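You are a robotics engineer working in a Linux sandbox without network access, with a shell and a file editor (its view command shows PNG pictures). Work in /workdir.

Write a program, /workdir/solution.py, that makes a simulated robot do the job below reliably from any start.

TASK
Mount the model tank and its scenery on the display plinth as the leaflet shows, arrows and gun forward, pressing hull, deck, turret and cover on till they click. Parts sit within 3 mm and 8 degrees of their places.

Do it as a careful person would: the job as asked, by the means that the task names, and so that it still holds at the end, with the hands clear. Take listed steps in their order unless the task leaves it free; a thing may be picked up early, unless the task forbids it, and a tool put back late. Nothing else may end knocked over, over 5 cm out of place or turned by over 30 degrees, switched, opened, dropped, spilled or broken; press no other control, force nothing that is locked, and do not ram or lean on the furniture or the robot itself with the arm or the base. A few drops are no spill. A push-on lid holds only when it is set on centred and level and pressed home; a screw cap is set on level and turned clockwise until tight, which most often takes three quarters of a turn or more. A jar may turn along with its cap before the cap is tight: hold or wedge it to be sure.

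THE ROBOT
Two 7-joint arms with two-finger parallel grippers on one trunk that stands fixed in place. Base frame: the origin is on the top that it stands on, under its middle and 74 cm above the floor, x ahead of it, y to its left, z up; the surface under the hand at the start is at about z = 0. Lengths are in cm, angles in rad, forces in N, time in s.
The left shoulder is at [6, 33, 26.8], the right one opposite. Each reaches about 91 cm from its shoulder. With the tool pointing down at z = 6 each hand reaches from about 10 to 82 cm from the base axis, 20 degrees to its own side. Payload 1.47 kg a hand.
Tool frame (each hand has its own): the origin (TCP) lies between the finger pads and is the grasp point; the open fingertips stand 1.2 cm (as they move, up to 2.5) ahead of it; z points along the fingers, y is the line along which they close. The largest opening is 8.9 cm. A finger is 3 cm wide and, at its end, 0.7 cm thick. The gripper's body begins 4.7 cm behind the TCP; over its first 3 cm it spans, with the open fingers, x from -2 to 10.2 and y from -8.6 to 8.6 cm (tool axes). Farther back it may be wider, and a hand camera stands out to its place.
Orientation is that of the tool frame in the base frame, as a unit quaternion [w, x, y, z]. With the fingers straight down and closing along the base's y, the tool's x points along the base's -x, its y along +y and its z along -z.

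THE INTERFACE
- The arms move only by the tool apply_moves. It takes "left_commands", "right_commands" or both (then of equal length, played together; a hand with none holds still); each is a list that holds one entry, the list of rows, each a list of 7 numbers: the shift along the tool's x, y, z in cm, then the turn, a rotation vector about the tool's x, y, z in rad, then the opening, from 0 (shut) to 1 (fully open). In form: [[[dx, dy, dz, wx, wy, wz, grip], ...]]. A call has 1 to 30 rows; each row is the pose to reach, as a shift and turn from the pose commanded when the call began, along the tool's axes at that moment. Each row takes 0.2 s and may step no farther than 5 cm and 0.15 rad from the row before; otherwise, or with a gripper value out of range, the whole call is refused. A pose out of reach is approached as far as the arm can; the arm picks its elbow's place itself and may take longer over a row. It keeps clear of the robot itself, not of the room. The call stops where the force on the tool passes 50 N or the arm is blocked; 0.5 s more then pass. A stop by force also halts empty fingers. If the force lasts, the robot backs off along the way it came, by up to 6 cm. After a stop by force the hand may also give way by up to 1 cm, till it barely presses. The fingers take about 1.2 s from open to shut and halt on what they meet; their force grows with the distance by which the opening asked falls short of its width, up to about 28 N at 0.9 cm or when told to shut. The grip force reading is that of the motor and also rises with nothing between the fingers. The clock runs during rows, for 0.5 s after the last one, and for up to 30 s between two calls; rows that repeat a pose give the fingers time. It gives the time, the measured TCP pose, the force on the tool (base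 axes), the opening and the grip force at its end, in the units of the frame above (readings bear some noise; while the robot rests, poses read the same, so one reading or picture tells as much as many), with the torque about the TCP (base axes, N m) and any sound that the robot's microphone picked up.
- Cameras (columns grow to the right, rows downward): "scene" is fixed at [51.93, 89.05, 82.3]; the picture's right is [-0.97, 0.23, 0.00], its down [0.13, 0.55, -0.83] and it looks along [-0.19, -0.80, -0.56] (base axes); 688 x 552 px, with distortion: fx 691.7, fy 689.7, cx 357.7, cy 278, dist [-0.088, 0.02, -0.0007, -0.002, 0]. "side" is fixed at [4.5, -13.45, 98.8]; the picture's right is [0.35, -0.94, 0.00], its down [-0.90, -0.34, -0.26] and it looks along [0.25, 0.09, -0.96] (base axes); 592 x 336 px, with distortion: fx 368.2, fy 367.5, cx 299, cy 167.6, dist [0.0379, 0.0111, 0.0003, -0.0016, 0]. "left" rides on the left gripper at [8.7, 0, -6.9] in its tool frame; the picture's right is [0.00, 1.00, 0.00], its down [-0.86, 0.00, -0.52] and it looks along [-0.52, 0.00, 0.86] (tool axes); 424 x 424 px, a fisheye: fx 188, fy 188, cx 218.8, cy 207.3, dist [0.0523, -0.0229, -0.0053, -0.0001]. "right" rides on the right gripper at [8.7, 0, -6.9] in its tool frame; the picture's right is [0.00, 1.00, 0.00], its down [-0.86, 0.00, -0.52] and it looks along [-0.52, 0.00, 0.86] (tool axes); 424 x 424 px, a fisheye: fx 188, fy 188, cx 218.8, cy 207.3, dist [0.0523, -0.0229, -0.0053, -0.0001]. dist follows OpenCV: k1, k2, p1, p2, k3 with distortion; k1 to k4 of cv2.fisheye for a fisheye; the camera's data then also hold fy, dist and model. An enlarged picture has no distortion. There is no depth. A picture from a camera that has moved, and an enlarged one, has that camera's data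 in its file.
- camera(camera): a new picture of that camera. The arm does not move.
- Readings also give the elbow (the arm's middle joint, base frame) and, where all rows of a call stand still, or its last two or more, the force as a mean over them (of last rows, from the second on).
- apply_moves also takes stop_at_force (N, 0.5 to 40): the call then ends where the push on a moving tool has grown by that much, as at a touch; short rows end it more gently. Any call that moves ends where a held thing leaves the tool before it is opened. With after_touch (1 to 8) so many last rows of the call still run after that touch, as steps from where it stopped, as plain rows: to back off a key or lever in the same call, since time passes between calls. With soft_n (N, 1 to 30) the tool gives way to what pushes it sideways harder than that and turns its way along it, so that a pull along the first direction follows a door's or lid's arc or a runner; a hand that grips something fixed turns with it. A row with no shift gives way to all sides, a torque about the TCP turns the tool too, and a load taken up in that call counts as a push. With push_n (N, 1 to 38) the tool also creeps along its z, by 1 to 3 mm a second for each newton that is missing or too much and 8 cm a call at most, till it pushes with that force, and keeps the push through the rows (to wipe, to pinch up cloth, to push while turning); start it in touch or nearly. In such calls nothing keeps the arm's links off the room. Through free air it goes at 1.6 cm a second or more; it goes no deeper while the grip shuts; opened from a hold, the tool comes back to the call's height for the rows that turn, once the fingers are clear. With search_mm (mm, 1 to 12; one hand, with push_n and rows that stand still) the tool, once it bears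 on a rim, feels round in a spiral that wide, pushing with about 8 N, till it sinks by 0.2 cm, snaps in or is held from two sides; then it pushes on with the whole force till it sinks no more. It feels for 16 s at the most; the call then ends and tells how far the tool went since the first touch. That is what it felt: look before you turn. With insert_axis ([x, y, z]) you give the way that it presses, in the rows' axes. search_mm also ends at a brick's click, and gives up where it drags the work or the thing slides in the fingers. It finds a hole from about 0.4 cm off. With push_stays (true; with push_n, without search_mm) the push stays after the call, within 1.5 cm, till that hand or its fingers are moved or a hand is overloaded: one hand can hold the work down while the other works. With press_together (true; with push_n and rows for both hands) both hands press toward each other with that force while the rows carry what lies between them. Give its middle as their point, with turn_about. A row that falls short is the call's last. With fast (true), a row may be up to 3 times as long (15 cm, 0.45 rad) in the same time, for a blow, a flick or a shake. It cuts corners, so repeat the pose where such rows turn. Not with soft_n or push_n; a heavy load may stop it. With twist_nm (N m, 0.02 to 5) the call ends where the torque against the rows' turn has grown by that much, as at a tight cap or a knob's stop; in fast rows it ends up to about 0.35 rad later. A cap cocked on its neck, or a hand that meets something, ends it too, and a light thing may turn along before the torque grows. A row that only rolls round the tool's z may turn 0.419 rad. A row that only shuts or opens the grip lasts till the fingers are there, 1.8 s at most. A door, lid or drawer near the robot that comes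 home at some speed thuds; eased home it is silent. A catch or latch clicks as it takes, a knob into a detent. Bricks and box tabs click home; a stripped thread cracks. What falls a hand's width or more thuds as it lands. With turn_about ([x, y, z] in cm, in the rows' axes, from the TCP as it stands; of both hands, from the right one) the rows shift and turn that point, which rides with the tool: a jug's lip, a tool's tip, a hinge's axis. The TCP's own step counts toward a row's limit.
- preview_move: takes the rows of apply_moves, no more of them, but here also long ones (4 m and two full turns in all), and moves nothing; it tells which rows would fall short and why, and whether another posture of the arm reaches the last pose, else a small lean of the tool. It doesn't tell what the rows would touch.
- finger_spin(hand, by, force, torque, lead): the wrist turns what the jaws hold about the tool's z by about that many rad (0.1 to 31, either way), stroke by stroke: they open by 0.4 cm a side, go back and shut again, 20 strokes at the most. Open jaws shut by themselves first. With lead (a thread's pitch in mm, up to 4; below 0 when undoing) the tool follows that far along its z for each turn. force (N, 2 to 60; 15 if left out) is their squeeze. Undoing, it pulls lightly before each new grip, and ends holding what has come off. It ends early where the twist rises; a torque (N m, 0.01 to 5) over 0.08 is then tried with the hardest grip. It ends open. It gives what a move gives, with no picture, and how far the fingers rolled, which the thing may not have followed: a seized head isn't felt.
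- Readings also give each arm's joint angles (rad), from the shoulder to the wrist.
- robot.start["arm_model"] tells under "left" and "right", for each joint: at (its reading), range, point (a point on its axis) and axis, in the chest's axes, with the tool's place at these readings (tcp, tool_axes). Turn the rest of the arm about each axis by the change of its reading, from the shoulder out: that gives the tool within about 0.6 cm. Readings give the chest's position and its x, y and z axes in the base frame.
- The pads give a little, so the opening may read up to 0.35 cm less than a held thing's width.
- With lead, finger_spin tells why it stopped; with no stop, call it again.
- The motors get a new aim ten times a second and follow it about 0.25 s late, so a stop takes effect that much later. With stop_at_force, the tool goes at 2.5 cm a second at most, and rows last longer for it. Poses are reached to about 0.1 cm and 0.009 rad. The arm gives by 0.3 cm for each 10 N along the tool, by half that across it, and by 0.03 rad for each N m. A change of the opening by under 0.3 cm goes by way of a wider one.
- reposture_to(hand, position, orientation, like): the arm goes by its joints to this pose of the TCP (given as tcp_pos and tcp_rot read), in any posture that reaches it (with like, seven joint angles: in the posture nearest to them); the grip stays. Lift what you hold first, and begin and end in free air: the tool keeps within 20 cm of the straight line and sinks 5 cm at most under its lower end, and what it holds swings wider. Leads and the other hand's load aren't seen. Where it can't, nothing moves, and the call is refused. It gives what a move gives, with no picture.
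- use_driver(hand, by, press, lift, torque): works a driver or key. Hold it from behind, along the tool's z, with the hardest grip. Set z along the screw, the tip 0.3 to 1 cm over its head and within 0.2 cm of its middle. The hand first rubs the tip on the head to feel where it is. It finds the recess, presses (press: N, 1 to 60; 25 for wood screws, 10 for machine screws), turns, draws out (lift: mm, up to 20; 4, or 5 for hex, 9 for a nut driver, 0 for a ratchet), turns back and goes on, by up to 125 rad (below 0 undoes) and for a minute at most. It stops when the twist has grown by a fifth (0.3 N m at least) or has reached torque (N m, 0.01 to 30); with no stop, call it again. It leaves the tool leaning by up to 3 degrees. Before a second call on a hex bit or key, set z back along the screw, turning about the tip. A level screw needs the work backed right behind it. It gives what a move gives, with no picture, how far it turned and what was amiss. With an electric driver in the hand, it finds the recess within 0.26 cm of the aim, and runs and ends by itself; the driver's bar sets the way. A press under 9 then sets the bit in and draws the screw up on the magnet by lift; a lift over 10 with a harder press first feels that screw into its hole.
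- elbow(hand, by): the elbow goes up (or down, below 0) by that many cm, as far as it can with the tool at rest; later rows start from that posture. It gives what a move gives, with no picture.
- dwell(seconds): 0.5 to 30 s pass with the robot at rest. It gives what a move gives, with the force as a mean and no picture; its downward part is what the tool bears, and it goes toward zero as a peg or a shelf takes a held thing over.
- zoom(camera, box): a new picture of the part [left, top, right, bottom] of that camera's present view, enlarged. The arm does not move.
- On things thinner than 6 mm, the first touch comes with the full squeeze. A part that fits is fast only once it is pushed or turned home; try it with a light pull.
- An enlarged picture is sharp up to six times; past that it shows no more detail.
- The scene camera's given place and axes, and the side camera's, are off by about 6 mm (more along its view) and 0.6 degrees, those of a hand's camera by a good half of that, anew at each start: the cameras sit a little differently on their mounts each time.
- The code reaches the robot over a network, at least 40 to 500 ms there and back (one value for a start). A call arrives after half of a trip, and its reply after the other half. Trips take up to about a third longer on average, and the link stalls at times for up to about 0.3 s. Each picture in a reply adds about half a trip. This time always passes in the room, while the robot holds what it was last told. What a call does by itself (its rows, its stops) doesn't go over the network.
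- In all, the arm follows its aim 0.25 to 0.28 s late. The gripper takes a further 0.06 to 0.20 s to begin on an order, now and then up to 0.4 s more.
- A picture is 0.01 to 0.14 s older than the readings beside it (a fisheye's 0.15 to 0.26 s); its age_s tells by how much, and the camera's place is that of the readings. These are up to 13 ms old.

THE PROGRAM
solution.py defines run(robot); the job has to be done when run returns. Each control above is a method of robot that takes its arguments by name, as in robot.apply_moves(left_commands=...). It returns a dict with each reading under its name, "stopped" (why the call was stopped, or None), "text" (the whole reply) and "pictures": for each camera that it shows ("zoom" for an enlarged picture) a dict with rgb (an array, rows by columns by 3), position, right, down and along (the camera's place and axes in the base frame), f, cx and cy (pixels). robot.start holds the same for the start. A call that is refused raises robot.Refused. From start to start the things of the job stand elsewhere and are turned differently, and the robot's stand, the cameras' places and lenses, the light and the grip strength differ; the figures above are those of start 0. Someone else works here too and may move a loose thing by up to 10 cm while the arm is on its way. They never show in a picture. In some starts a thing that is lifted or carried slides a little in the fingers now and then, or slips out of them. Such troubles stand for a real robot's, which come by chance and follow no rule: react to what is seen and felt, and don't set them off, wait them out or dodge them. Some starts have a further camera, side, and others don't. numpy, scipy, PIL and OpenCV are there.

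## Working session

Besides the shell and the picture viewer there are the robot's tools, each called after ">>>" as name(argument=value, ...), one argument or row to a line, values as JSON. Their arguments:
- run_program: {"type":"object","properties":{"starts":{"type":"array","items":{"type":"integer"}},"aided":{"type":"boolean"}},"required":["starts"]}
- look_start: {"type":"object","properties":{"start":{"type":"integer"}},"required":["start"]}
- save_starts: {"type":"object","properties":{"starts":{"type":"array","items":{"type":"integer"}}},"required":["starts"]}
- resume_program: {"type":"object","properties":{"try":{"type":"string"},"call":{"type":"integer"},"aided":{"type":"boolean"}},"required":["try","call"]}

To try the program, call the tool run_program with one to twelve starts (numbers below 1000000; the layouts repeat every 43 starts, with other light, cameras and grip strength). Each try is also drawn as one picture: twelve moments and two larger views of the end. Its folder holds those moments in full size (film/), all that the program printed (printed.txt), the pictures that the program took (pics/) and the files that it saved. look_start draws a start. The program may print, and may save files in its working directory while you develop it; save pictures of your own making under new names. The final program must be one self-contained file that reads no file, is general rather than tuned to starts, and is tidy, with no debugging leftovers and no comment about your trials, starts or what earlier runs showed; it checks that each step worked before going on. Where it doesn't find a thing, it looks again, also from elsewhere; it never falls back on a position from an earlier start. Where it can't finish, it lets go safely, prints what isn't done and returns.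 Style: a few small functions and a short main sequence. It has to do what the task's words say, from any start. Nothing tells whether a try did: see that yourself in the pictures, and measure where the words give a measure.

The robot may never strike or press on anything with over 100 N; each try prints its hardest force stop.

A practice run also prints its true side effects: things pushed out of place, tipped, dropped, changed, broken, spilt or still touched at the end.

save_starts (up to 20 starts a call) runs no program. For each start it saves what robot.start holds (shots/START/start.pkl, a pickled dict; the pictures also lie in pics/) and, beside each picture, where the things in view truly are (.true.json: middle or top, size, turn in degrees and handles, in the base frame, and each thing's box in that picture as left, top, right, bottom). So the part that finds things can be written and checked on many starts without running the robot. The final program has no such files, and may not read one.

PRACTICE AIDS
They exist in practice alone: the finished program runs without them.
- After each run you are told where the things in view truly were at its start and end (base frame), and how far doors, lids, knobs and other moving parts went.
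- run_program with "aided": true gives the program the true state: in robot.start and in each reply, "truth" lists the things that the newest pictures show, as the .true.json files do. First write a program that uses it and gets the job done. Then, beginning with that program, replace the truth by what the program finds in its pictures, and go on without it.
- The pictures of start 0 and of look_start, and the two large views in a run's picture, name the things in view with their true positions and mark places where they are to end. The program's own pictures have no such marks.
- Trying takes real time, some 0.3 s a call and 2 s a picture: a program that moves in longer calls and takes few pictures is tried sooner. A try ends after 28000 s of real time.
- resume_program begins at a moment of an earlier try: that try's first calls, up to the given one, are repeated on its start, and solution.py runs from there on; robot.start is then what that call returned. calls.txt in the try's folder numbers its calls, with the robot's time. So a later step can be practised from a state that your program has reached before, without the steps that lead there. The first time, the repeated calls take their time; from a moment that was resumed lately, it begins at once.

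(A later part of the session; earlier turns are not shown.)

```bash
cd /workdir/dev; ls; cat build.sh; cat rest.py; cat src/7_job.py
```

```text
a.txt
a1.py
a2.py
a3.py
am.py
b.txt
ba.py
ba1.py
ba2.py
ba3.py
build.sh
c1.py
c2.py
c3.py
cal.pkl
cam1.py
cam2.py
ck.py
cn.py
common.py
cover46.pkl
coverup.pkl
cpairs.pkl
cross.py
drop.py
e1.py
e2.py
e3.py
e4.py
ed.py
endchk.py
flip.py
h1.py
harness.py
hullv.pkl
k1.py
k2.py
lay1.png
lay2.png
layouts.py
lf.py
lf2.py
lg.py
lgp.py
m.png
m1.py
m2.py
m3.py
m4.py
m_deck.png
m_drums.png
m_hull.png
m_plate.png
m_tree.png
m_turret.png
m_wall.png
meas.pkl
mode.py
motion.py
np1.py
o1.py
o2.py
oe1.py
oe2.py
oe3.py
oe4.py
off.py
p1.py
p2.py
pairs39.pkl
par0.pkl
par8.pkl
pl.py
pl46.pkl
plinthv.pkl
plm.pkl
ps.py
q1.py
q2.py
q3.py
q4.py
q5.py
q6.py
q7.py
q8.py
q9.py
r1.py
r2.py
r3.py
r4.py
r5.py
res.py
rest.py
rg.sh
s2.py
s3.py
seq.py
sk.py
sol.py
sol_old.py
src
src_039
src_046
src_048
src_051
src_052
src_054
src_058
src_059
src_068
st.py
stub.py
survey.py
t.png
t1.py
t2.png
tile.py
tr.py
x1.py
x2.py
x3.py
x4.py
x5.py
#!/bin/bash
# build.sh [extra files...] -> /workdir/solution.py ; also dev/sol.py (clean)
cd /workdir/dev; cat src/*.py > sol.py; cat sol.py "$@" > ../solution.py; python3 -c "import ast;ast.parse(open('/workdir/solution.py').read())"; wc -l sol.py


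# ---- stress: MODE 0 = the arm "falls short" just over the seat; MODE 1 = the press does too, so the part is left resting there
import os
DONE = {}
_touch, _press = Arm.touch, Job.press
def touch(self, goal, force=1.5):
    if force == 3 and TAG[0] not in DONE:
        DONE[TAG[0]] = np.random.default_rng(int.from_bytes(os.urandom(4), 'big')).random() < 0.75
        self.move(raised(goal, 0.33), step=0.05, stop_at_force=1.5)
        self.tangled = True
        log('WARN forced short', TAG[0], DONE[TAG[0]])
        raise Setback("forced")
    return _touch(self, goal, force)
def press(self, part, home):
    if DONE.get(part.name):
        DONE[part.name] = False
        raise Setback("forced " + part.name)
    _press(self, part, home)
Arm.touch, Job.press = touch, press
# ---------------------------------------------------------------- the job

LOOKOUTS = (-60, -38, -16, 6, 28)   # y of the camera in the views that cover the table
SPREAD = 64                         # how far apart in y parts of this kit may lie
ASIDE = (-2, 13), (9, 22), (-8, 16)  # y of the camera from a part in the two views that inspect it
SIGHTS = [(2.3, -2, 0, 10), (0.8, -4, 8, 14), (0.8, -4, -8, 14),       # the hand's twist and place in the calibrating views
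          (0, -1, 0, 10), (-0.8, -4, 8, 14), (-2.3, -2, 0, 10)]
SPIRALS = np.linspace(0.05, 0.17, 18), np.linspace(0.12, 0.35, 28)     # radii of the searches for a seat


def lookout(y):
    return np.array([27, np.clip(y, LOOKOUTS[0], LOOKOUTS[-1] + 2) - 8.7, 27, pi / 2, 0])


class Job:
    def __init__(self, robot):
        self.robot = robot
        self.left, self.right = self.arms = [Arm(robot, side) for side in ("left", "right")]
        self.plinth, *self.parts = self.kit = make_kit()
        self.arm = self.left            # the one at work
        self.bare = self.plinth.paints
        self.seats = {}                 # the mounted parts and their frames on the plinth
        self.unsure = False             # the scenery is due for a look, being complete or after a mishap
        self.places = []                # where parts lay at first
        self.searches = 0

    def use(self, arm):
        """Parks the other arm, so that this one has the table to itself."""
        if self.arm is not arm:
            self.arm.park()
            self.arm = arm

    def waiting(self):
        return [part for part in self.parts if part not in self.seats]

    def model(self, without=None):
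        """The paints of the plinth and of what is mounted on it."""
        return self.bare + [(moved(seat, piece), colour) for part, seat in self.seats.items() if part is not without
                            for piece, colour in part.paints]

    def others(self, part):
        """The rest of the kit, with the poses."""
        poses = {other: other.pose for other in self.kit if other is not part and other.pose is not None}
        return poses | {other: self.plinth.pose @ seat for other, seat in self.seats.items() if other is not part}

    def note_mounted(self, part, seat):
        self.seats[part] = seat
        self.plinth.paints = self.model()
        self.unsure = not part.clicks and all(other.clicks for other in self.waiting())
        part.tries = self.left.stalls = self.right.stalls = 0

    # ------------------------------------------------------------ looking

    def look_out(self, y):
        self.use(self.right)
        self.arm.open()
        self.arm.travel(lookout(y))

    def look(self, part, points=None):
        """A new view in which to seek the part."""
        view = self.arm.look(points)
        if part is not self.plinth and not self.plinth.lost:
            for piece, colour in self.model(without=part):
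                fill(view.backdrop, view.project(moved(self.plinth.pose, piece)), colour)
        return view

    def survey(self):
        """Notes where each part seems to be, and then makes sure."""
        for y in LOOKOUTS:
            self.look_out(y)
            view = self.arm.look()
            for part in self.kit:
                likeness, pose = next(sweep(view, part))
                if likeness > part.likeness:
                    part.likeness, part.pose = likeness, pose
        for part in sorted(self.kit, key=lambda part: part.pose[1, 3]):
            if self.among_kit(part.pose):
                part.likeness, part.pose = self.inspect(part, part.pose[:2, 3])
                if part.likeness > part.par:
                    part.known, part.lost = True, False
                    self.places.append(part.pose[:2, 3])

    def among_kit(self, pose):
        return all(abs(pose[1, 3] - y) < SPREAD for _, y in self.places)

    def inspect(self, part, place):
        """The part's likeness and pose near that place, from enlarged views from two sides."""
        radius, reach, views = part.radius + 1.5, max(2, part.radius / 2), []
        for y in sorted(place[1] + np.array(ASIDE[self.searches % 3]), key=lambda y: norm(lookout(y) - self.arm.pose)):
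            self.look_out(y)
            views.append(self.look(part, lathe((radius, 0), (radius, reach)) + (*place, 0)))
        likeness, pose = next(matches(views, part, all_ways(part, place), (reach, reach)))
        if part.known and part.clear:
            better, standing = stood_on_end(views, part, place)
            if better > max(likeness, part.par):
                return better, standing
        tops = {there[2, 3] + solid[:, 2].max() for other, there in self.others(part).items() if other.radius > 4
                for solid in other.solids if gap(moved(inv(there), [(*place, there[2, 3] + 1)]), solid) < part.radius + 1}
        if part.known and tops:
            starts = (likeness, pose), next(matches(views, part, all_ways(part, place, tops, 36), (3, 3)))
            better, perched = settled(views, part, max(starts, key=lambda start: start[0])[1])
            if better > likeness and moved(perched - pose, part.points)[:, 2].mean() > 0.55:
                return better, perched
        if part.known and part.ways is ONE_WAY and upright(pose) and likeness > 0.8 and not shows_top(views, part, pose):
            pose = pose @ part.lying(0, 180)
        return likeness, pose

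    def guesses(self, part):
        """Places where the part may be, beginning near where it was. Each search looks from other lookouts."""
        self.searches += 1
        for y in sorted(np.add(LOOKOUTS, 7 * (self.searches % 3 - 1)), key=lambda y: abs(y - 3 - part.pose[1, 3])):
            self.look_out(y)
            for likeness, pose in islice(sweep(self.look(part), part), 3):
                taken = any(not other.lost and other.likeness > likeness and other is not self.plinth
                            and gap(moved(inv(there), [pose[:3, 3]]), other.points) < 0.1
                            for other, there in self.others(part).items())
                if likeness > 0.55 * part.par and not taken and (self.among_kit(pose) or part.was_near(pose)):
                    yield pose[:2, 3]
        if part.known:
            yield part.pose[:2, 3]

    def find(self, part):
        """Searches the table for the part. Near where it was, a poorer match does if there is no good one."""
        finds = []
        for place in self.guesses(part):
            likeness, pose = self.inspect(part, place)
            merit = likeness / part.par + 0.1 * part.was_near(pose)
            if merit > (0.75 if part.was_near(pose) else 0.93):
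                finds.append((merit, likeness, pose))
            if merit > 1:
                break
        if not finds:
            raise Setback(f"the {part.name} did not turn up in any view")
        _, part.likeness, part.pose = max(finds, key=lambda find: find[0])
        part.known, part.lost = True, False

    def hide_mounted(self, view):
        view.hide([moved(self.plinth.pose @ seat, piece) for part, seat in self.seats.items() for piece in part.pieces])
        return view

    def measure(self, part):
        """Measures the part from where the hand is."""
        if on_end(part, part.pose):     # too near the camera
            return
        view = self.look(part, moved(part.pose, np.vstack(part.pieces)))
        turns = [shifted(part.pose, 0, 0, turn) for turn in np.radians([0] if part.ways is ANY_WAY else range(-8, 9, 2))]
        likeness, pose = next(matches([view], part, turns, (2.5, 2.5)))
        least = min(part.par, part.likeness) - (0.44 if self.arm.load else 0.3)     # a load blocks much of the view
        part.lost = likeness < least or norm(pose[:2, 3] - part.pose[:2, 3]) > 1.8
        if part.lost:
            raise Setback(f"the {part.name} did not show at the expected place")
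        if part.on_table():
            fits = [fit(self.hide_mounted(view), part, start) for start in (pose, part.pose)]
            place, pose = pose[:2, 3], max(fits, key=lambda fitted: support(view, part, fitted))
            if part.radius > 4:     # a shadow can pass for a long part's end, so its colours limit the shift
                pose[:2, 3] = place + (pose[:2, 3] - place) / max(1, norm(pose[:2, 3] - place) / 0.15)
        part.pose = pose

    def in_seat(self, part):
        pose = self.plinth.pose @ self.seats[part]
        return next(matches([self.look(part, moved(pose, part.points))], part, [pose], (0.3, 0.3)))[0] > 0.38

    def review(self):
        """Looks whether the scenery is still in its seats. What is not has to be mounted again."""
        missing = [part for part in self.seats if not part.clicks]
        for aside in (*ASIDE[0], ASIDE[2][0]):
            if missing:
                self.look_out(self.plinth.pose[1, 3] + aside)
                self.measure(self.plinth)
                missing = [part for part in missing if not self.in_seat(part)]
        for part in missing:
            part.pose, part.lost = self.plinth.pose @ self.seats.pop(part), True
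        self.plinth.paints, self.unsure = self.model(), False

    def calibrate(self):
        """Finds how the arm's camera sits, from views of the plinth from several sides."""
        arm, middle, views = self.arm, self.plinth.pose[:2, 3], []
        arm.open()
        for twist, *place in SIGHTS[::1 if arm.pose[3] > arm.azimuth(arm.pose) else -1]:
            yaw = atan2(*(middle - arm.base)[::-1]) + twist
            sight = arm.easy_near(np.r_[moved(frame(*middle, 0, yaw), place), yaw, 0])
            if arm.reaches(arm.route(arm.pose, sight, arm.shape())):
                arm.travel(sight)
                views.append(self.hide_mounted(arm.look(moved(self.plinth.pose, self.plinth.points))))
        if len(views) < 4:
            arm.stalls += 1
            raise Setback(f"the {arm.side} arm could not look at the plinth from all sides")
        pose = fit_mount(views, self.plinth, self.plinth.pose)
        if min(support(view, self.plinth, pose) for view in views) < 0.35:
            arm.mount_error[:] = 0
            self.plinth.lost = True
            raise Setback("the views of the plinth do not agree")
        self.plinth.pose, arm.calibrated = pose, True

    # ------------------------------------------------------------ planning

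    def crowding(self, part, hand, opening):
        """Grows as the hand at that frame comes near the room or other parts."""
        points = moved(hand, hand_points(opening))
        cost = room_cost(points, max(LEAFLET_FOOT, hand[0, 3] + 3)) + 20 * max(0, 0.6 - moved(hand, BODY)[:, 2].min())
        cost += np.clip(-room_gaps(moved(hand, [MOUNT[:3, 3]]))[0], 0, 2)    # the camera stands out toward the leaflet
        for other, pose in self.others(part).items():
            if norm(pose[:2, 3] - hand[:2, 3]) < 35:
                room = min(gap(moved(inv(pose), points), solid) for solid in other.solids)
                cost += max(0, 1 - room) + 40 * np.clip(-room, 0, 0.25)
        return cost

    def ranked(self, part, pose, carries):
        """The carries of the part from that pose by either arm, as (cost, arm, carry), easiest first."""
        options = []
        for carry in carries:
            ends = pose @ carry.grip, carry.goal @ carry.grip
            cost = carry.cost + sum(self.crowding(part, end, carry.opening(play)) for end, play in zip(ends, (1.6, 0.8)))
            for arm in self.arms:
                strain = sum(arm.strain(arm.unwound(hand_pose(end))) for end in ends)
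                options.append((cost + strain + 0.8 * (arm is self.left) + arm.distrust(ends[0]), arm, carry))
        return sorted(options, key=lambda option: option[0])

    def within_reach(self, part, carry):
        """Tells whether the arm at work gets through the carry from its present posture."""
        arm, empty = self.arm, hand_points(carry.opening())
        pick, place = (arm.unwound(hand_pose(end @ carry.grip)) for end in (part.pose, carry.goal))
        loaded = np.vstack([empty, moved(inv(carry.grip), part.points)])
        across = arm.route(above(pick, loaded), above(place, loaded), loaded) if carry.width else []
        past_pick, past_place = (end + np.r_[0.04 * (arm.base - end[:2]), -0.4, 0, 0] for end in (pick, place))
        return arm.reaches([*arm.route(arm.pose, hover(part, pick, empty), empty), pick, past_pick,
                            *across, place, past_place])

    def choose(self, part, carries, limit):
        """Puts the arm to work that can do one of the carries most easily, and gives that carry, if any."""
        options = [(arm, carry) for cost, arm, carry in self.ranked(part, part.pose, carries)[:20] if cost < limit]
        for misses, (arm, carry) in enumerate(options[:3] + options):   # the best get another try from an easy posture
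            self.use(arm)
            if not on_end(part, part.pose):     # else the arm keeps near, since the part stands tall
                if misses == 3 or arm.tangled:
                    arm.untangle()
                if not arm.calibrated:
                    self.calibrate()
            arm.open(carry.opening())
            if self.within_reach(part, carry):
                return carry
            arm.tried.append(part.pose @ carry.grip)

    def onward(self, part, pose):
        """The carries that take the part on from that pose: to its seat, or first onto its foot."""
        if upright(pose):
            return seatings(part, self.plinth.pose)
        if not part.clear:
            return list(rightings(part, pose))
        carries = list(swings(part, pose))
        for carry in carries:
            carry.cost += 3 * max(0, 3 - self.clearance(part, carry.goal))
            carry.cost += self.prospect(part, carry.goal) if on_end(part, carry.goal) else 0
        return carries

    def prospect(self, part, pose):
        """How hard it will be to take the part on from that pose."""
        options = self.ranked(part, pose, self.onward(part, pose)[::3]) if part.on_table() else [[0]]
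        return options[0][0] if options else 30

    def clearance(self, part, pose):
        """How far the part at that pose would keep from everything else."""
        spots = moved(pose, part.spots)
        gaps = [gap(moved(inv(there), spots), solid) for other, there in self.others(part).items() for solid in other.solids]
        return min(*room_gaps(spots, LEAFLET_FOOT + 4), *gaps)

    def handy_places(self, part):
        """Free places among those of the kit from which the part is easy to take on, as (cost, frame)."""
        lie = inv(level_under(part, part.pose)) @ part.pose
        poses = [frame(*(one + other) / 2, 0, turn * pi / 4) @ lie
                 for one, other in combinations_with_replacement(self.places, 2) for turn in range(8)]
        poses.sort(key=lambda pose: 0.15 * abs(pose[0, 3] - LANE) - min(self.clearance(part, pose), 7))
        options = [(self.prospect(part, pose) + 0.01 * norm(pose - part.pose), pose)
                   for pose in poses[:60] if self.clearance(part, pose) > 1]
        return sorted(options, key=lambda option: option[0])[:8]

    def open_places(self, part):
        """Places near the part, with more room, to which it can slide, as (cost, frame)."""
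        options = []
        for turn in np.arange(16) * pi / 8:
            way = [shifted(part.pose, far * cos(turn), far * sin(turn), 0) for far in np.linspace(0, 6, 5)]
            rooms = np.array([self.clearance(part, pose) for pose in way])
            blocked = np.maximum(0, min(rooms[0], 0.5) - rooms).sum()
            outward = norm(way[-1][:2, 3] - np.mean(self.places, axis=0))
            cramped = max(0, 4 - rooms[-1]) + 0.5 * max(0, 12 - room_gaps(moved(way[-1], part.spots))[1:].min())
            options.append((10 * blocked + cramped + 0.3 * min(20, self.prospect(part, way[-1])) + 0.1 * outward, way[-1]))
        return sorted(options, key=lambda option: option[0])[:5]

    # ------------------------------------------------------------ handling

    def aim(self, part, carry):
        """The hand's pose on the part."""
        return self.arm.pose + difference(hand_pose(part.pose @ carry.grip), self.arm.pose)

    def approach(self, part, carry):
        """Brings the hand down to just over its pose on the part."""
        arm = self.arm
        arm.tried.append(part.pose @ carry.grip)
        arm.travel(hover(part, self.aim(part, carry), arm.shape()))
        self.measure(part)
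        arm.move(hover(part, self.aim(part, carry), arm.shape()))
        if arm.move(raised(self.aim(part, carry), 0.5), step=0.5, stop_at_force=4):
            raise Setback(f"the fingers met something on their way down to the {part.name}")

    def pick(self, part, carry):
        arm = self.arm
        self.approach(part, carry)
        if part.on_table():
            self.measure(part)
        arm.move(self.aim(part, carry), step=0.15, stop_at_force=3)
        arm.open(0)
        slack = 0.4 if part.on_table() and upright(part.pose) else 0.6 * carry.width
        if not carry.width - slack < arm.opening < carry.width + min(slack, 1):
            raise Setback(f"the fingers did not close on the {part.name}")
        shift = (inv(arm.at) @ part.pose - inv(carry.grip))[:3, 3]     # the pads centre and square the part
        arm.ease()
        if arm.clicked() or arm.move(raised(arm.pose, 0.8), step=0.3, stop_at_force=8):
            raise Setback(f"the {part.name} is held fast")
        if not part.on_table():
            arm.open(0)
            arm.ease()
        arm.load, arm.hold = part, frame(shift[0], 0, shift[2]) @ inv(carry.grip)
        arm.rise()

    def drag(self, part, carry):
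        arm, way = self.arm, np.r_[(carry.goal - part.pose)[:3, 3], 0, 0]
        self.approach(part, carry)
        arm.touch(above(raised(arm.pose, -2), arm.shape(), 0.6))
        arm.push(np.linspace(arm.pose, arm.pose + way, 20), 3)
        part.pose, part.lost = carry.goal, True
        arm.rise()

    def put_down(self, goal):
        arm, part = self.arm, self.arm.load
        pose = above(arm.unwound(hand_pose(goal @ inv(arm.hold))), arm.shape(), 0)
        arm.travel(above(pose, arm.shape()))
        if not arm.move(raised(pose, 1), step=0.4, stop_at_force=3):
            arm.touch(pose)
        part.pose, part.lost = goal, not on_end(part, goal)
        arm.release()

    def sink(self, part, home):
        """Feels for the ground beside the pocket, then works the part in. Tells whether it went in."""
        arm, aside = self.arm, home + np.r_[-0.3 * np.sign(part.seat[1]) * self.plinth.pose[:2, 1], 0, 0, 0]
        arm.move(raised(aside, arm.pose[2] - home[2]))
        ground = arm.touch(aside)
        arm.move(raised(aside, ground + 0.25), raised(home, ground + 0.25), step=0.2)
        for radii in (None, *SPIRALS):
            if radii is not None:
                arm.wiggle(home, radii, 2)
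            if arm.touch(home) < ground - 0.65 * part.depth:
                return True
        return False

    def press(self, part, home):
        """Presses on the part's top with the fingertips."""
        arm, top = self.arm, raised(home, part.solids[0][:, 2].max() - part.grip)
        arm.move(raised(top, 1.1), step=1)
        arm.open(part.width - 1.5)
        arm.touch(top, 8)
        arm.move(raised(top, 1.1), step=1)
        arm.open(part.width + 2)

    def click(self, part, home):
        """Works the part onto its seat and presses it. Tells whether it clicked, and else grips it again."""
        arm, self.arm.load = self.arm, None
        with suppress(Setback):             # an arm that falls short here may still reach to press
            arm.touch(raised(home, 0.6))
            arm.open(arm.opening - 0.17)    # a light grip lets it settle
            for radii in (None, *SPIRALS):
                if not arm.clicked() and radii is not None:
                    arm.wiggle(home, radii, 1.5)
                if not arm.clicked():
                    arm.touch(home, 3)
        arm.open(part.width + 0.8)
        if not arm.clicked():
            self.press(part, home)
        if not arm.clicked():
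            arm.move(raised(home, 0.15), step=0.3, stop_at_force=3)
            arm.open(0)
            arm.ease()
            arm.load = part
        return arm.clicked()

    def insert(self, part, seat):
        def home():
            return arm.unwound(hand_pose(self.plinth.pose @ seat @ frame(ahead) @ inv(arm.hold)))

        arm = self.arm
        for ahead in 0, 0.3, -0.3:
            sight = above(np.r_[home()[:4], np.clip(home()[4], -0.25, 0.45)], arm.shape())
            arm.travel(sight if sight[4] == home()[4] else arm.easy_near(sight))
            self.measure(self.plinth)
            arm.move(above(home(), arm.shape()))
            if not arm.move(raised(home(), part.depth + 0.9), step=0.4, stop_at_force=3):
                if self.click(part, home()) if part.clicks else self.sink(part, home()):
                    self.note_mounted(part, seat)
                    arm.release()
                    return
            arm.rise()
        raise Setback(f"the {part.name} did not go into its seat")

    def advance(self, part):
        """Takes the part to its seat if it can, and else to where that will be easier."""
        plinth = self.plinth.pose
        direct = part.on_table() and self.choose(part, self.onward(part, part.pose), 25 if on_end(part, part.pose) else 9)
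        carry = (direct or self.choose(part, shifts(part, self.handy_places(part)), 9 if part.on_table() else 18)
                 or self.choose(part, drags(part, self.open_places(part)), 40))
        if not carry:
            self.arm.tangled = True
            raise Setback(f"no arm can take the {part.name} from where it lies")
        if not carry.width:
            self.drag(part, carry)
            return
        self.pick(part, carry)
        if direct and upright(part.pose):
            self.insert(part, inv(plinth) @ carry.goal)
        else:
            self.put_down(carry.goal)

    def tackle(self, part):
        """Looks for whatever is in doubt, and goes on with the part if it is still the next one."""
        self.left.clicks = self.right.clicks = 0
        if not self.places:
            self.survey()
        for thing in self.plinth, part:
            if thing.lost:
                self.find(thing)
        if self.unsure and part.on_table():
            self.review()
        if part is self.waiting()[0]:
            self.advance(part)

    def recover(self, part):
        """Puts back what the hand holds, unless that has clicked home after all, and gets the hand clear."""
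        if part.clicks and self.arm.clicked():
            self.note_mounted(part, frame(*part.seat))
            self.arm.load = None
        part.lost = self.unsure = True
        if self.arm.load:
            self.arm.rise()
            self.put_down(part.pose)
        else:
            self.arm.release()

    def attempt(self, step, *arguments):
        """Tells whether the step went through. A picture that can't be evaluated counts as a setback too."""
        try:
            step(*arguments)
        except (Setback, self.robot.Refused, ValueError, cv2.error) as setback:
            print(f"Setback: {setback}.")
            return False
        return True

    def work_on(self, part):
        """One try with the part. Tells whether the job can go on."""
        part.tries += 1
        return part.tries <= 14 and (self.attempt(self.tackle, part) or any(self.attempt(self.recover, part) for _ in range(3)))


def run(robot):
    job = Job(robot)
    while job.waiting() and job.work_on(job.waiting()[0]):
        pass
    if job.arm.load:
        job.attempt(job.arm.abandon)
    job.attempt(job.arm.park)
    undone = ", ".join(part.name for part in job.waiting())
    print(f"Not mounted: {undone}." if undone else "All parts are mounted.")
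```

```bash
cd /workdir/dev; cat src/5_arm.py src/6_plan.py
```

```text
# ---------------------------------------------------------------- the arms

FULL_OPENING = 8.9
BASES = {"left": np.array([6, 33]), "right": np.array([6, -33])}
PARKED = {"left": (44, 48, 46, 0, 0), "right": (14, -70, 30, -1.4, 0)}
EASY_JOINTS = [0, -0.3, 0, 2.1, 0, 1.3, 0]
POSTS, POST_RADIUS = [(0, 0), *BASES.values()], 6.5     # the robot's mast and columns
LANE = 31           # x of the free lane between the robot and the leaflet
LEAFLET_FOOT = 43   # the leaflet is taken to lean back from here unless a part shows that there is more room
FAR_EDGE = 73       # x of the table's edge, where a wall may rise
CARRY = 7.4         # hand and load travel this high, above all parts

PROFILE = [(3.7, -15), (3, -9), (2.4, -4.8), (0, -4.8), (-2.4, -4.8), (-2.7, -7), (-3, -10), (-3.7, -15), (-4.5, -22)]
BODY = mirrored(*[(x, y, z) for x, z in PROFILE for y in (0, 2.6, 5.2)],                       # the gripper's housing,
                (-5.7, 1.6, -8.4), (-5.7, 0, -8.4), (-5.7, 1.6, -12),                          # its plug
                (9.8, 2, -6.7), (9.8, 0, -6.7), (11, 2, -8.8), (7, 1.5, -7), (4.5, 1.5, -7))   # and its camera


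def fingertip(opening):
    """How far the fingertips stand ahead of the TCP."""
    return sqrt(5.5 ** 2 - (opening / 2 - 0.9) ** 2) - 3


def fingers(opening):
    tip, half = fingertip(opening), opening / 2
    profile = [(half, tip), (half + 0.35, tip), (half + 0.7, tip), (half + 1.15, tip - 0.9), (half + 1.6, tip - 1.8),
               (half + 2.5, -1.5), (5.2 + 0.4 * opening, -4), (half, -2), (half, 0)]
    finger = np.array([(x, y, z) for x in np.linspace(-1.5, 1.5, 7) for y, z in profile])
    return [finger, finger * [1, -1, 1]]


def hand_points(opening):
    return np.vstack([*fingers(opening), BODY])


def room_gaps(points, foot=LEAFLET_FOOT):
    """How far the points keep from the leaflet or the wall ahead, and from each of the robot's posts."""
    ahead = (np.minimum(foot + 0.7 * points[:, 2], FAR_EDGE) - points[:, 0]).min()
    return np.array([ahead, *(norm(points[:, :2] - post, axis=1).min() - POST_RADIUS for post in POSTS)])


def room_cost(points, foot=LEAFLET_FOOT):
    return np.maximum(0, 1 - room_gaps(points, foot)) @ (2, 2, 3, 3)


def above(pose, shape, height=CARRY):
    """The pose raised till all of the shape that rides on the tool is at least that high."""
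    return raised(pose, max(0, height - moved(hand_frame(pose), shape)[:, 2].min()))


class Arm:
    def __init__(self, robot, side):
        self.robot, self.side, self.base = robot, side, BASES[side]
        self.lens = robot.start["pictures"][side]
        self.white = np.median(self.lens["rgb"][-55:-25, 180:260], axis=(0, 1))     # the gripper's white body
        self.mount_error, self.calibrated = np.zeros(6), False
        self.bias = np.eye(4)       # from the TCP's reading to where the camera's data put it
        self.grip, self.clicks = 1.0, 0     # clicks counts the catches that took in this try, less those that gave way
        self.load, self.hold = None, None   # the held part and its frame in the tool's
        self.tried = []             # the frames at which it has meant to grip
        self.stalls, self.tangled = 0, False    # how often it has fallen short, and whether it just has
        self.locate(robot.start)

    def locate(self, reply):
        """Takes the hand's pose from the readings alone."""
        self.read(reply)
        self.aim = self.at          # the commanded frame, from which rows count
        self.doubt = 0.01           # its variance
        self.pose = hand_pose(self.at)
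        roll = reply[f"{self.side}_joint angles"][6]
        wound = self.azimuth(self.pose) + (roll if self.side == "left" else -roll)
        self.pose[3] = wound + wrap(self.pose[3] - wound)

    def read(self, reply):
        w, *vector = reply[f"{self.side}_tcp_rot"]
        self.at = nudge([*reply[f"{self.side}_tcp_pos"], *Rotation.from_quat([*vector, w]).as_rotvec()]) @ self.bias
        self.opening = float(np.clip(reply[f"{self.side}_width"], 0, FULL_OPENING))
        self.elbow_height = reply[f"{self.side}_elbow"][2]
        self.clicks += str(reply.get("heard")).count("snap") - str(reply.get("heard")).count("pop")

    def clicked(self):
        return self.clicks > 0

    def shape(self):
        """Points of the hand and its load, in the tool frame."""
        return np.vstack([hand_points(self.opening), *self.load_pieces()])

    def load_pieces(self):
        return [moved(self.hold, piece) for piece in self.load.solids] if self.load else []

    def wrist(self, pose):
        """Where the wrist is from the shoulder."""
        x, y, z, yaw, tilt = pose
        return np.r_[(x, y) - self.base, z - 26.8] + 24.7 * np.r_[-sin(tilt) * cos(yaw), -sin(tilt) * sin(yaw), cos(tilt)]

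    def azimuth(self, pose):
        return atan2(*self.wrist(pose)[1::-1])

    def unwound(self, pose):
        """The same pose, with its yaw counted so that the wrist is turned by less than half a turn."""
        return np.r_[pose[:3], self.azimuth(pose) + wrap(pose[3] - self.azimuth(pose)), pose[4]]

    def strain(self, pose):
        """Grows as the pose folds, stretches or twists the arm, or lays it against the mast or a column."""
        wrist, twist = self.wrist(pose), abs(pose[3] - self.azimuth(pose))
        mast = norm(self.base + wrist[:2] * np.clip(-self.base @ wrist[:2] / (wrist[:2] @ wrist[:2]), 0, 1))
        other = norm(wrist[:2] + (0, 2 * self.base[1]))
        column = min(norm(0.64 * pose[:2] + 0.36 * (self.base + wrist[:2]) - base) for base in BASES.values())
        excess = np.maximum(0, (21 - norm(wrist[:2]), norm(wrist) - 64, 10 * (twist - 2.4),
                                13 - mast, 23 - other, 3 * (13 - column)))
        return 0.3 * excess @ excess + 0.1 * twist

    def distrust(self, hand):
        """Grows with each stall of the arm, and with each earlier try to grip at that frame."""
        return 1.5 * (self.stalls + sum(norm((hand - earlier) * (8, 8, 8, 0.5)) < 1.2 for earlier in self.tried))

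    def easy_near(self, pose):
        """The pose, shifted as little as it takes to make it easy and clear of the room."""
        def cost(shift):
            trial = pose + shift
            return 0.2 * norm(shift) + self.strain(trial) + 3 * room_cost(moved(hand_frame(trial), shape))

        shape = self.shape()
        return pose + min(((x, y, 0, 0, 0) for x, y in product(range(-21, 22, 3), repeat=2)), key=cost)

    def route(self, start, goal, shape):
        """Poses that lead up, across and down to the goal, by way of the lane where that is clearer."""
        goal, level = self.unwound(goal), min(max(start[2], goal[2]), 24)
        twists = [pose[3] - self.azimuth(pose) for pose in (start, goal)]

        def across(*vias):
            corners = np.array([start[:2], *vias, goal[:2]])
            poses = np.linspace(start, goal, 7)
            poses[:, 2] = np.maximum(poses[:, 2], level)
            for axis in (0, 1):
                poses[:, axis] = np.interp(range(7), np.linspace(0, 6, len(corners)), corners[:, axis])
            for pose in poses:
                pose[3] = np.clip(pose[3], *(self.azimuth(pose) + np.r_[min(-2.5, *twists), max(2.5, *twists)]))
            return poses

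        def cost(poses):
            cramped = max(room_cost(moved(hand_frame(pose), shape)) for pose in poses[1:-1])   # all ways share the ends
            return max(map(self.strain, poses)) + 3 * cramped + 0.02 * norm(np.diff(poses[:, :2], axis=0), axis=1).sum()

        ways = [across(), across((LANE, (start[1] + goal[1]) / 2)), across((LANE, start[1]), (LANE, goal[1]))]
        return [*min(ways, key=cost), goal]

    def rows(self, poses):
        rows, last = [], np.array([0, 0, 0, 1.0])
        for pose in poses:
            step = inv(self.aim) @ hand_frame(pose)
            turn = Rotation.from_matrix(step[:3, :3]).as_quat()
            last = turn if turn @ last > 0 else -turn
            vector = last[:3] * 2 * atan2(norm(last[:3]), last[3]) / (norm(last[:3]) + 1e-12)
            rows.append([float(value) for value in (*step[:3, 3], *vector, self.grip)])
        return {f"{self.side}_commands": [rows]}

    def reaches(self, poses):
        try:
            return "every row is in reach" in self.robot.preview_move(**self.rows(poses))["text"]
        except self.robot.Refused:
            return False

    def play(self, poses, **limits):
        """One call of rows. Tells whether it was stopped on the way."""
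        reply = self.robot.apply_moves(**self.rows(poses), **limits)
        self.read(reply)
        nearest = min(poses, key=lambda pose: norm(hand_frame(pose) - self.at))
        self.track(nearest if reply["stopped"] else poses[-1], "push_n" in limits)
        if self.load and self.opening < self.grip * FULL_OPENING + 0.1:
            part, self.load = self.load, None
            part.pose = frame(*self.pose[:2])
            raise Setback(f"the {part.name} slipped out of the fingers")
        if any("out of reach" in key for key in reply) and not reply["stopped"] and norm(self.pose - poses[-1]) > 0.3:
            self.stalls, self.tangled = self.stalls + 1, True
            raise Setback(f"the {self.side} arm fell short")
        return bool(reply["stopped"])

    def track(self, expected, crept=False):
        """Updates the commanded frame, weighing where it should be against where the hand has landed."""
        miss = difference(hand_pose(self.at), expected)
        astray = crept or norm(miss[:3]) > 0.3 or norm(miss[3:]) > 0.02
        self.doubt += astray + (0.003 * norm(expected - self.pose)) ** 2 + 0.012 ** 2
        trust = self.doubt / (self.doubt + 0.05 ** 2)
        self.doubt *= 1 - trust
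        self.aim = hand_frame(expected) @ nudge(trust * change_of(inv(hand_frame(expected)) @ self.at))
        self.pose = expected + miss * astray

    def move(self, *goals, step=4.0, **limits):
        """Goes through the goals in straight lines and comes to rest. Tells whether it was stopped."""
        poses = [self.pose]
        for goal in goals:
            change = goal - poses[-1]
            count = int(max(norm(change[:3]) / step, norm(change[3:]) / 0.13)) + 1
            poses.extend(np.linspace(poses[-1], goal, count + 1)[1:])
        poses = poses[1:] + poses[-1:] * 2
        return any(self.play(poses[i:i + 30], **limits) for i in range(0, len(poses), 30))

    def untangle(self):
        """Goes by its joints to an easy posture over the lane."""
        with suppress(Setback):
            self.move(above(self.pose, self.shape(), CARRY + 6))
        self.tangled = False
        self.locate(self.robot.reposture_to(hand=self.side, position=[LANE + 3, 0.8 * float(self.base[1]), 28],
                                            orientation=[0, 1, 0, 0], like=EASY_JOINTS))

    def travel(self, goal):
        """Goes to the goal by a clear route. On a long way down, or in beside the leaflet, it stops at a touch."""
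        if self.tangled:
            self.untangle()
        if self.elbow_height < 41:
            self.read(self.robot.elbow(hand=self.side, by=20))
        way = self.route(self.pose, np.array(goal, float), self.shape())
        free = len(way) - (2 if goal[0] > LEAFLET_FOOT + 12 else int(way[-2][2] > goal[2] + 5))
        if self.move(*way[:free]) or way[free:] and self.move(*way[free:], step=1, stop_at_force=8):
            raise Setback(f"the {self.side} arm was stopped on its way")

    def rise(self):
        self.move(above(self.pose, self.shape()), step=1.5)

    def touch(self, goal, force=1.5):
        """Creeps toward the goal till the hand bears on something. Gives its height over the goal."""
        self.move(raised(goal, -0.3), step=0.05, stop_at_force=force)
        return self.at[2, 3] - goal[2]

    def push(self, poses, force):
        """Goes through the poses while it pushes down."""
        self.play(poses, push_n=force, insert_axis=(-self.aim[2, :3]).tolist())

    def wiggle(self, centre, radii, force):
        """Pushes down lightly while it goes round the centre in a spiral."""
        spiral = [centre[:2] + radius * np.r_[cos(0.7 * i), sin(0.7 * i)] for i, radius in enumerate([*radii, 0, 0])]
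        self.push([np.r_[place, self.pose[2], centre[3:]] for place in spiral], force)

    def park(self):
        self.travel(PARKED[self.side])

    def open(self, opening=FULL_OPENING):
        before, self.grip = self.grip, min(1.0, opening / FULL_OPENING)
        if self.grip != before:
            self.read(self.robot.apply_moves(**{f"{self.side}_commands": [[[0, 0, 0, 0, 0, 0, self.grip]]]}))

    def ease(self):
        """Eases the shut fingers to a grip that suits a small part."""
        self.open(max(self.opening - 0.62, 0.6 * self.opening))

    def release(self):
        self.load = None
        self.open(self.opening + 0.8)
        self.rise()

    def abandon(self):
        """Lowers the load where it is and lets go."""
        self.move(raised(self.pose, -moved(self.at, self.shape())[:, 2].min()), step=0.3, stop_at_force=3)
        self.release()

    def look(self, points=None):
        """A new picture, enlarged round the points if any are given."""
        if points is None:
            picture = self.robot.camera(camera=self.side)["pictures"][self.side]
        else:
            edges = zoom_box(self.lens, self.at @ MOUNT @ nudge(self.mount_error), points)
            picture = self.robot.zoom(camera=self.side, box=edges)["pictures"]["zoom"]
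        view = View(picture, self.white, self.mount_error)
        opaque = fingers(self.opening) + ([] if self.load and self.load.clear else self.load_pieces())
        view.hide([moved(view.hand, piece) for piece in opaque])
        offset = nudge(change_of(inv(self.at) @ view.hand))
        self.bias, self.at, self.aim = self.bias @ offset, self.at @ offset, self.aim @ offset
        return view


# ---------------------------------------------------------------- ways to carry a part

TILTS = np.radians([0, 12, -12, 22, -22, 32, -30, 42])


@dataclass(eq=False)
class Carry:
    """One way to take a part somewhere."""
    grip: np.ndarray    # the hand's frame in the part's
    width: float        # zero where the shut fingers drag the part
    goal: np.ndarray    # the part's frame at the end
    cost: float

    def opening(self, play=1.6):
        return self.width and self.width + play


def upright(pose):
    return pose[2, 2] > 0.7


def on_side(pose):
    return abs(pose[2, 2]) <= 0.7


def on_end(part, pose):
    return part.clear and abs(pose[2, 0]) > 0.7


def hover(part, pose, shape):
    """The hand's pose raised clear of the part and of all others."""
    return above(pose, shape, max(CARRY, part.top() + 1.6))


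def level_under(part, pose):
    """The level frame under the part; if that lies on its side, x points toward its top."""
    heading = pose[:2, 2] if on_side(pose) else pose[:2, 0]
    return frame(*moved(pose, (0, 0, max(1, part.grip)))[:2], moved(pose, part.points)[:, 2].min(), atan2(*heading[::-1]))


def grasp(height, width, yaw, tilt):
    """The hand's frame over the origin, with the lowest finger corner at that height."""
    return hand_frame((0, 0, height + 1.5 * abs(sin(tilt)) + fingertip(width) * cos(tilt), yaw, tilt))


def seatings(part, plinth):
    """The ways to carry a standing part to its seat."""
    return [Carry(grasp(part.grip, part.width, yaw, tilt), part.width, plinth @ frame(*part.seat, seat_yaw - yaw), 6 * abs(tilt))
            for (yaw, seat_yaw), tilt in product(part.ways, TILTS)]


def rightings(part, pose):
    """The ways to stand a lying part up: the hand comes in low, grips it and swings over.

    A part that is upside down is set on its end, leaning so that it tips onto its foot.
    """
    middle, turn = moved(pose, (0, 0, part.grip if part.clicks else 1.2)), np.arccos(max(pose[2, 2], -0.38))
    for side, lean in product([0] if on_side(pose) else [0, pi], np.radians([64, 56])):
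        level = level_under(part, pose) @ frame(yaw=side)
        goal = level @ frame(pitch=-turn) @ inv(level) @ pose
        goal[:3, 3] += level[:3, 3] - level_under(part, goal)[:3, 3]
        hand = hand_frame((*middle, atan2(-level[1, 0], -level[0, 0]), lean))
        width = np.ptp(moved(inv(hand) @ pose, part.points)[:, 1])
        slide = 1.5 - (middle[2] - level[2, 3] - 0.12) / sin(lean)
        if goal[2, 3] < 6:      # not on the tip of the gun
            yield Carry(inv(pose) @ hand @ frame(slide, 0, -fingertip(width)), width, goal, 4.5 - 4 * lean)


def swings(part, pose):
    """The ways to give the cover a quarter turn: from its side or its top onto an end, and from there onto its foot."""
    middle = part.points.mean(0)
    for face, yaw, turn in product(range(1 if on_end(part, pose) else 4), (0, pi), range(8)):
        grip = frame(*middle, roll=face * pi / 2) @ frame(*-middle) @ grasp(part.grip, part.width, yaw, pi / 4)
        if (pose @ grip)[2, 2] < -0.5:
            goal = hand_frame((0, 0, 0, turn * pi / 4, -hand_pose(pose @ grip)[4])) @ inv(grip)
            goal[:3, 3] += *moved(pose - goal, middle)[:2], -moved(goal, part.points)[:, 2].min()
            yield Carry(grip, part.width, goal, 0)


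def shifts(part, goals):
    """The ways to carry the part, as it lies, to one of these (cost, frame) pairs."""
    lie = inv(level_under(part, part.pose)) @ part.pose
    height = max(0.12, moved(lie, box(0, part.width, part.grip, 2 * part.grip))[:, 2].min())
    if part.clear:
        height = 16.5 if on_end(part, lie) else 3.6
    for yaw, (tilt, aside) in product(np.arange(4) * pi / 2, [*product(TILTS, [0]), (0, 0.8), (0, -0.8)]):
        crosswise = abs(sin(yaw)) > 0.5
        across = moved(frame(yaw=-yaw) @ lie, part.points)[:, 1]
        if np.ptp(across) < 7:
            width = np.ptp(across) if crosswise or on_side(lie) else part.width
            grip = inv(lie) @ grasp(height, width, yaw, tilt) @ frame(aside, -(across.min() + across.max()) / 2)
            awkward = 6 * abs(tilt) + 2 * abs(aside) + crosswise * (2 if on_side(lie) else 0.5)
            yield from (Carry(grip, width, goal, cost + awkward) for cost, goal in goals)


def drags(part, goals):
    """The ways to drag the part by its top to one of these (cost, frame) pairs."""
    length = np.ptp(part.solids[0][:, 0])
    for along, yaw, tilt in product((0, -0.33, 0.33), np.arange(8) * pi / 4, np.radians([12, -22, 42])):
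        spot = moved(part.pose, (along * length, 0, part.points[:, 2].mean()))[:2]
        grip = inv(part.pose) @ hand_frame((*spot, part.top(), yaw, tilt)) @ frame(1.5 * np.sign(tilt), 0, -fingertip(0))
        for cost, goal in goals:
            way = (inv(part.pose) @ goal)[:3, 3]
            rolling = norm(way[:2]) if part.ways is ANY_WAY else 0     # a round part follows only along its axis
            yield Carry(grip, 0, goal, cost + 2 * abs(tilt) + 7 * abs(along) - along * way[0] + rolling)


def gap(points, solid):
    """How far the points keep from the box round a solid; below zero if they enter it."""
    return np.maximum(solid.min(0) - points, points - solid.max(0)).max(1).min()
```

```bash
cd /workdir/dev; cp -r src src_076; ls ../runs | tail; grep -n -i "turret" ../runs/076_start4/log.txt | head -20; tail -60 ../runs/076_start4/log.txt | cut -c1-260
```

```text
070_start1072
071_start1067
072_start1067
073_start1067
074_start1067
075_start1067
076_start21
076_start29
076_start35
076_start4
6:[32] inspect turret [ 46. -10.] 0.94  ('err', [-0.52, 0.32, 0.0, -1.0])
142:[370] ===== turret t 776.6
144:[373] measure turret 0.94 fit moved 0.14 ('err', [-0.06, 0.03, 0.0, 0.19])
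145:[376] measure turret 0.91 fit moved 0.02 ('err', [-0.07, 0.04, 0.0, 0.2])
146:[380] MOVED model turret [46.1, -12.5, 0.7] 91.0 -> [46.3, -12.6, 1.4] 91.0 0
149:[387] MOVED model turret [28.7, -6.4, 5.9] -85.0 -> [28.7, -6.4, 4.9] -85.0 0
152:[389] WARN forced short turret True
153:[390] MOVED model turret [28.7, -6.4, 4.9] -85.0 -> [28.8, -6.5, 4.7] -85.0 0
154:[390] PRINT Setback: forced turret. 
156:[401] inspect turret [ 30. -14.] 0.40 LOW ('err', [5.2, -0.1, -4.0, -15.0])
157:[405] inspect turret [ 60. -17.] 0.68 LOW ('err', [10.23, 31.03, -4.0, 170.0])
158:[409] inspect turret [60.  4.] 0.59 LOW ('err', [-8.51, 34.04, -4.0, -170.0])
159:[415] inspect turret [ 60. -15.] 0.68 LOW ('err', [10.62, 31.17, -4.0, 170.0])
160:[421] inspect turret [60.  2.] 0.59 LOW ('err', [-8.69, 34.06, -4.0, -170.0])
161:[429] inspect turret [ 46. -10.] 0.05 LOW ('err', [3.32, 20.95, -4.0, -75.0])
168:[451] inspect turret [ 62. -14.] 0.68 LOW ('err', [11.99, 32.04, -4.0, 170.0])
169:[457] inspect turret [ 30. -14.] 0.57 LOW ('err', [3.32, -0.18, -2.88, 5.55])
170:[461] inspect turret [62.  3.] 0.59 LOW ('err', [-7.34, 34.73, -4.0, -170.0])
171:[471] inspect turret [ 61. -17.] 0.68 LOW ('err', [12.18, 31.72, -4.0, -5.0])
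178:[492] inspect turret [ 62. -15.] 0.66 LOW ('err', [10.19, 31.85, -4.0, 175.0])
[786] inspect turret [ 30. -16.] 0.41 LOW ('err', [4.24, -0.03, -4.0, 10.0])
[794] inspect turret [63.  2.] 0.54 LOW ('err', [-8.26, 35.06, -4.0, -5.0])
[800] inspect turret [ 53. -43.] 0.31 LOW ('err', [34.56, 17.32, -4.0, 75.0])
[804] inspect turret [ 14. -43.] 0.23 LOW ('err', [31.75, -16.77, -4.0, 50.0])
[810] inspect turret [ 62. -19.] 0.67 LOW ('err', [9.96, 31.95, -4.0, 175.0])
[812] measure plinth 0.94 fit moved 0.04 ('err', [-0.03, 0.04, 0.0, -0.32])
[814] WARN in_seat name plate 0.30 ('off', [-0.07, 0.1, 0.0, -180.0], 'tilt', 0)
[818] measure plinth 0.96 fit moved 0.08 ('err', [0.04, 0.01, 0.0, -0.31])
[820] choose 9 ('right', [61.75, -16.52, 3.18, 1.57, 0.21], [28.96, -9.47, 7.08, -1.49, 0.21], np.float64(6.1))
[822] WARN guard [0.05 0.03 8.56] 8 F [-1.7, 0.5, -0.7]
[822] PRINT Setback: the right arm was stopped on its way. 
[831] inspect turret [ 62. -14.] 0.68 LOW ('err', [10.75, 32.05, -4.0, 170.0])
[837] inspect turret [63.  4.] 0.59 LOW ('err', [-8.6, 35.09, -4.0, -170.0])
[841] inspect turret [ 30. -15.] 0.38 LOW ('err', [5.34, -0.19, -4.0, -10.0])
[845] inspect turret [ 62. -17.] 0.67 LOW ('err', [10.14, 31.93, -4.0, 175.0])
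[853] inspect turret [62.  1.] 0.59 LOW ('err', [-9.05, 35.05, -4.0, -170.0])
[859] inspect turret [ 62. -17.] 0.68 LOW ('err', [10.3, 31.92, -4.0, 175.0])
[861] measure plinth 0.94 fit moved 0.06 ('err', [-0.0, 0.04, 0.0, -0.24])
[863] WARN in_seat name plate 0.31 ('off', [-0.07, 0.1, 0.0, -180.0], 'tilt', 0)
[867] measure plinth 0.97 fit moved 0.02 ('err', [-0.0, 0.02, 0.0, -0.33])
[869] choose 9 ('right', [61.75, -16.87, 3.3, -1.57, -0.38], [28.97, -9.42, 7.2, 1.65, -0.38], np.float64(7.0))
[871] WARN guard [-0.08 -0.19  9.02] 8 F [-1.6, -0.3, -0.4]
[871] PRINT Setback: the right arm was stopped on its way. 
[881] inspect turret [ 62. -14.] 0.68 LOW ('err', [12.01, 31.77, -4.0, -5.0])
[887] inspect turret [ 30. -14.] 0.58 LOW ('err', [3.41, -0.19, -2.75, -3.04])
[891] inspect turret [63.  3.] 0.59 LOW ('err', [-7.14, 34.97, -4.0, -170.0])
[899] inspect turret [67. 36.] 0.46 LOW ('err', [-42.06, 42.19, -4.0, 25.0])
[905] inspect turret [ 62. -17.] 0.69 LOW ('err', [12.19, 31.93, -4.0, -5.0])
[907] measure plinth 0.94 fit moved 0.03 ('err', [-0.02, 0.04, 0.0, -0.24])
[909] WARN in_seat name plate 0.32 ('off', [-0.07, 0.1, 0.0, -180.0], 'tilt', 0)
[913] measure plinth 0.96 fit moved 0.05 ('err', [0.03, 0.03, 0.0, -0.38])
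[915] choose 9 ('right', [61.92, -18.75, 2.92, 1.57, 0.0], [28.98, -9.45, 6.82, 1.65, 0.0], np.float64(6.2))
[917] WARN guard [ 0.12 -0.02  9.91] 8 F [-2.3, -0.4, 1.0]
[917] PRINT Setback: the right arm was stopped on its way. 
[926] inspect turret [ 62. -18.] 0.65 LOW ('err', [9.64, 32.15, -4.0, 80.0])
[934] inspect turret [63.  2.] 0.55 LOW ('err', [-8.43, 35.08, -4.0, -5.0])
[940] inspect turret [ 53. -43.] 0.30 LOW ('err', [34.49, 17.24, -4.0, 75.0])
[944] inspect turret [ 14. -43.] 0.23 LOW ('err', [31.89, -17.37, -4.0, 45.0])
[950] inspect turret [ 62. -19.] 0.66 LOW ('err', [9.96, 31.95, -4.0, 175.0])
[952] measure plinth 0.94 fit moved 0.04 ('err', [-0.0, 0.06, 0.0, -0.27])
[954] WARN in_seat name plate 0.31 ('off', [-0.07, 0.1, 0.0, -180.0], 'tilt', 0)
[958] measure plinth 0.97 fit moved 0.03 ('err', [0.02, 0.06, 0.0, -0.17])
[960] choose 9 ('right', [61.75, -16.52, 3.3, -1.57, 0.38], [29.02, -9.44, 7.2, 1.66, 0.38], np.float64(7.1))
[962] WARN guard [-0.16  0.02  8.78] 8 F [-2.1, 0.9, 0.7]
[962] PRINT Setback: the right arm was stopped on its way. 
[972] inspect turret [ 62. -14.] 0.68 LOW ('err', [10.5, 31.9, -4.0, 175.0])
[978] inspect turret [63.  4.] 0.59 LOW ('err', [-8.45, 35.08, -4.0, -170.0])
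[982] inspect turret [ 30. -14.] 0.39 LOW ('err', [5.1, 0.17, -4.0, -0.0])
[986] inspect turret [ 62. -19.] 0.68 LOW ('err', [9.99, 32.12, -4.0, 170.0])
[994] inspect turret [62.  1.] 0.60 LOW ('err', [-8.76, 35.2, -4.0, -170.0])
[1000] inspect turret [ 62. -17.] 0.68 LOW ('err', [10.31, 32.09, -4.0, 170.0])
[1002] measure plinth 0.94 fit moved 0.04 ('err', [-0.01, 0.04, 0.0, -0.27])
[1004] WARN in_seat name plate 0.32 ('off', [-0.07, 0.1, 0.0, -180.0], 'tilt', 0)
[1008] measure plinth 0.97 fit moved 0.03 ('err', [0.01, 0.06, 0.0, -0.2])
[1010] choose 9 ('right', [61.92, -16.87, 3.18, 1.48, -0.21], [29.02, -9.43, 7.08, -1.49, -0.21], np.float64(6.2))
[1012] WARN guard [-0.29  0.3   8.81] 8 F [-2.5, -0.1, 0.5]
[1012] PRINT Setback: the right arm was stopped on its way. 
[1014] GAVE UP turret ([28.8, -6.5, 4.7], -85.0, 0, [4.0, 5.5])
[1015] PRINT Not mounted: turret, cover. 
[1015] END real 1516 cpu 229 pics 409
```

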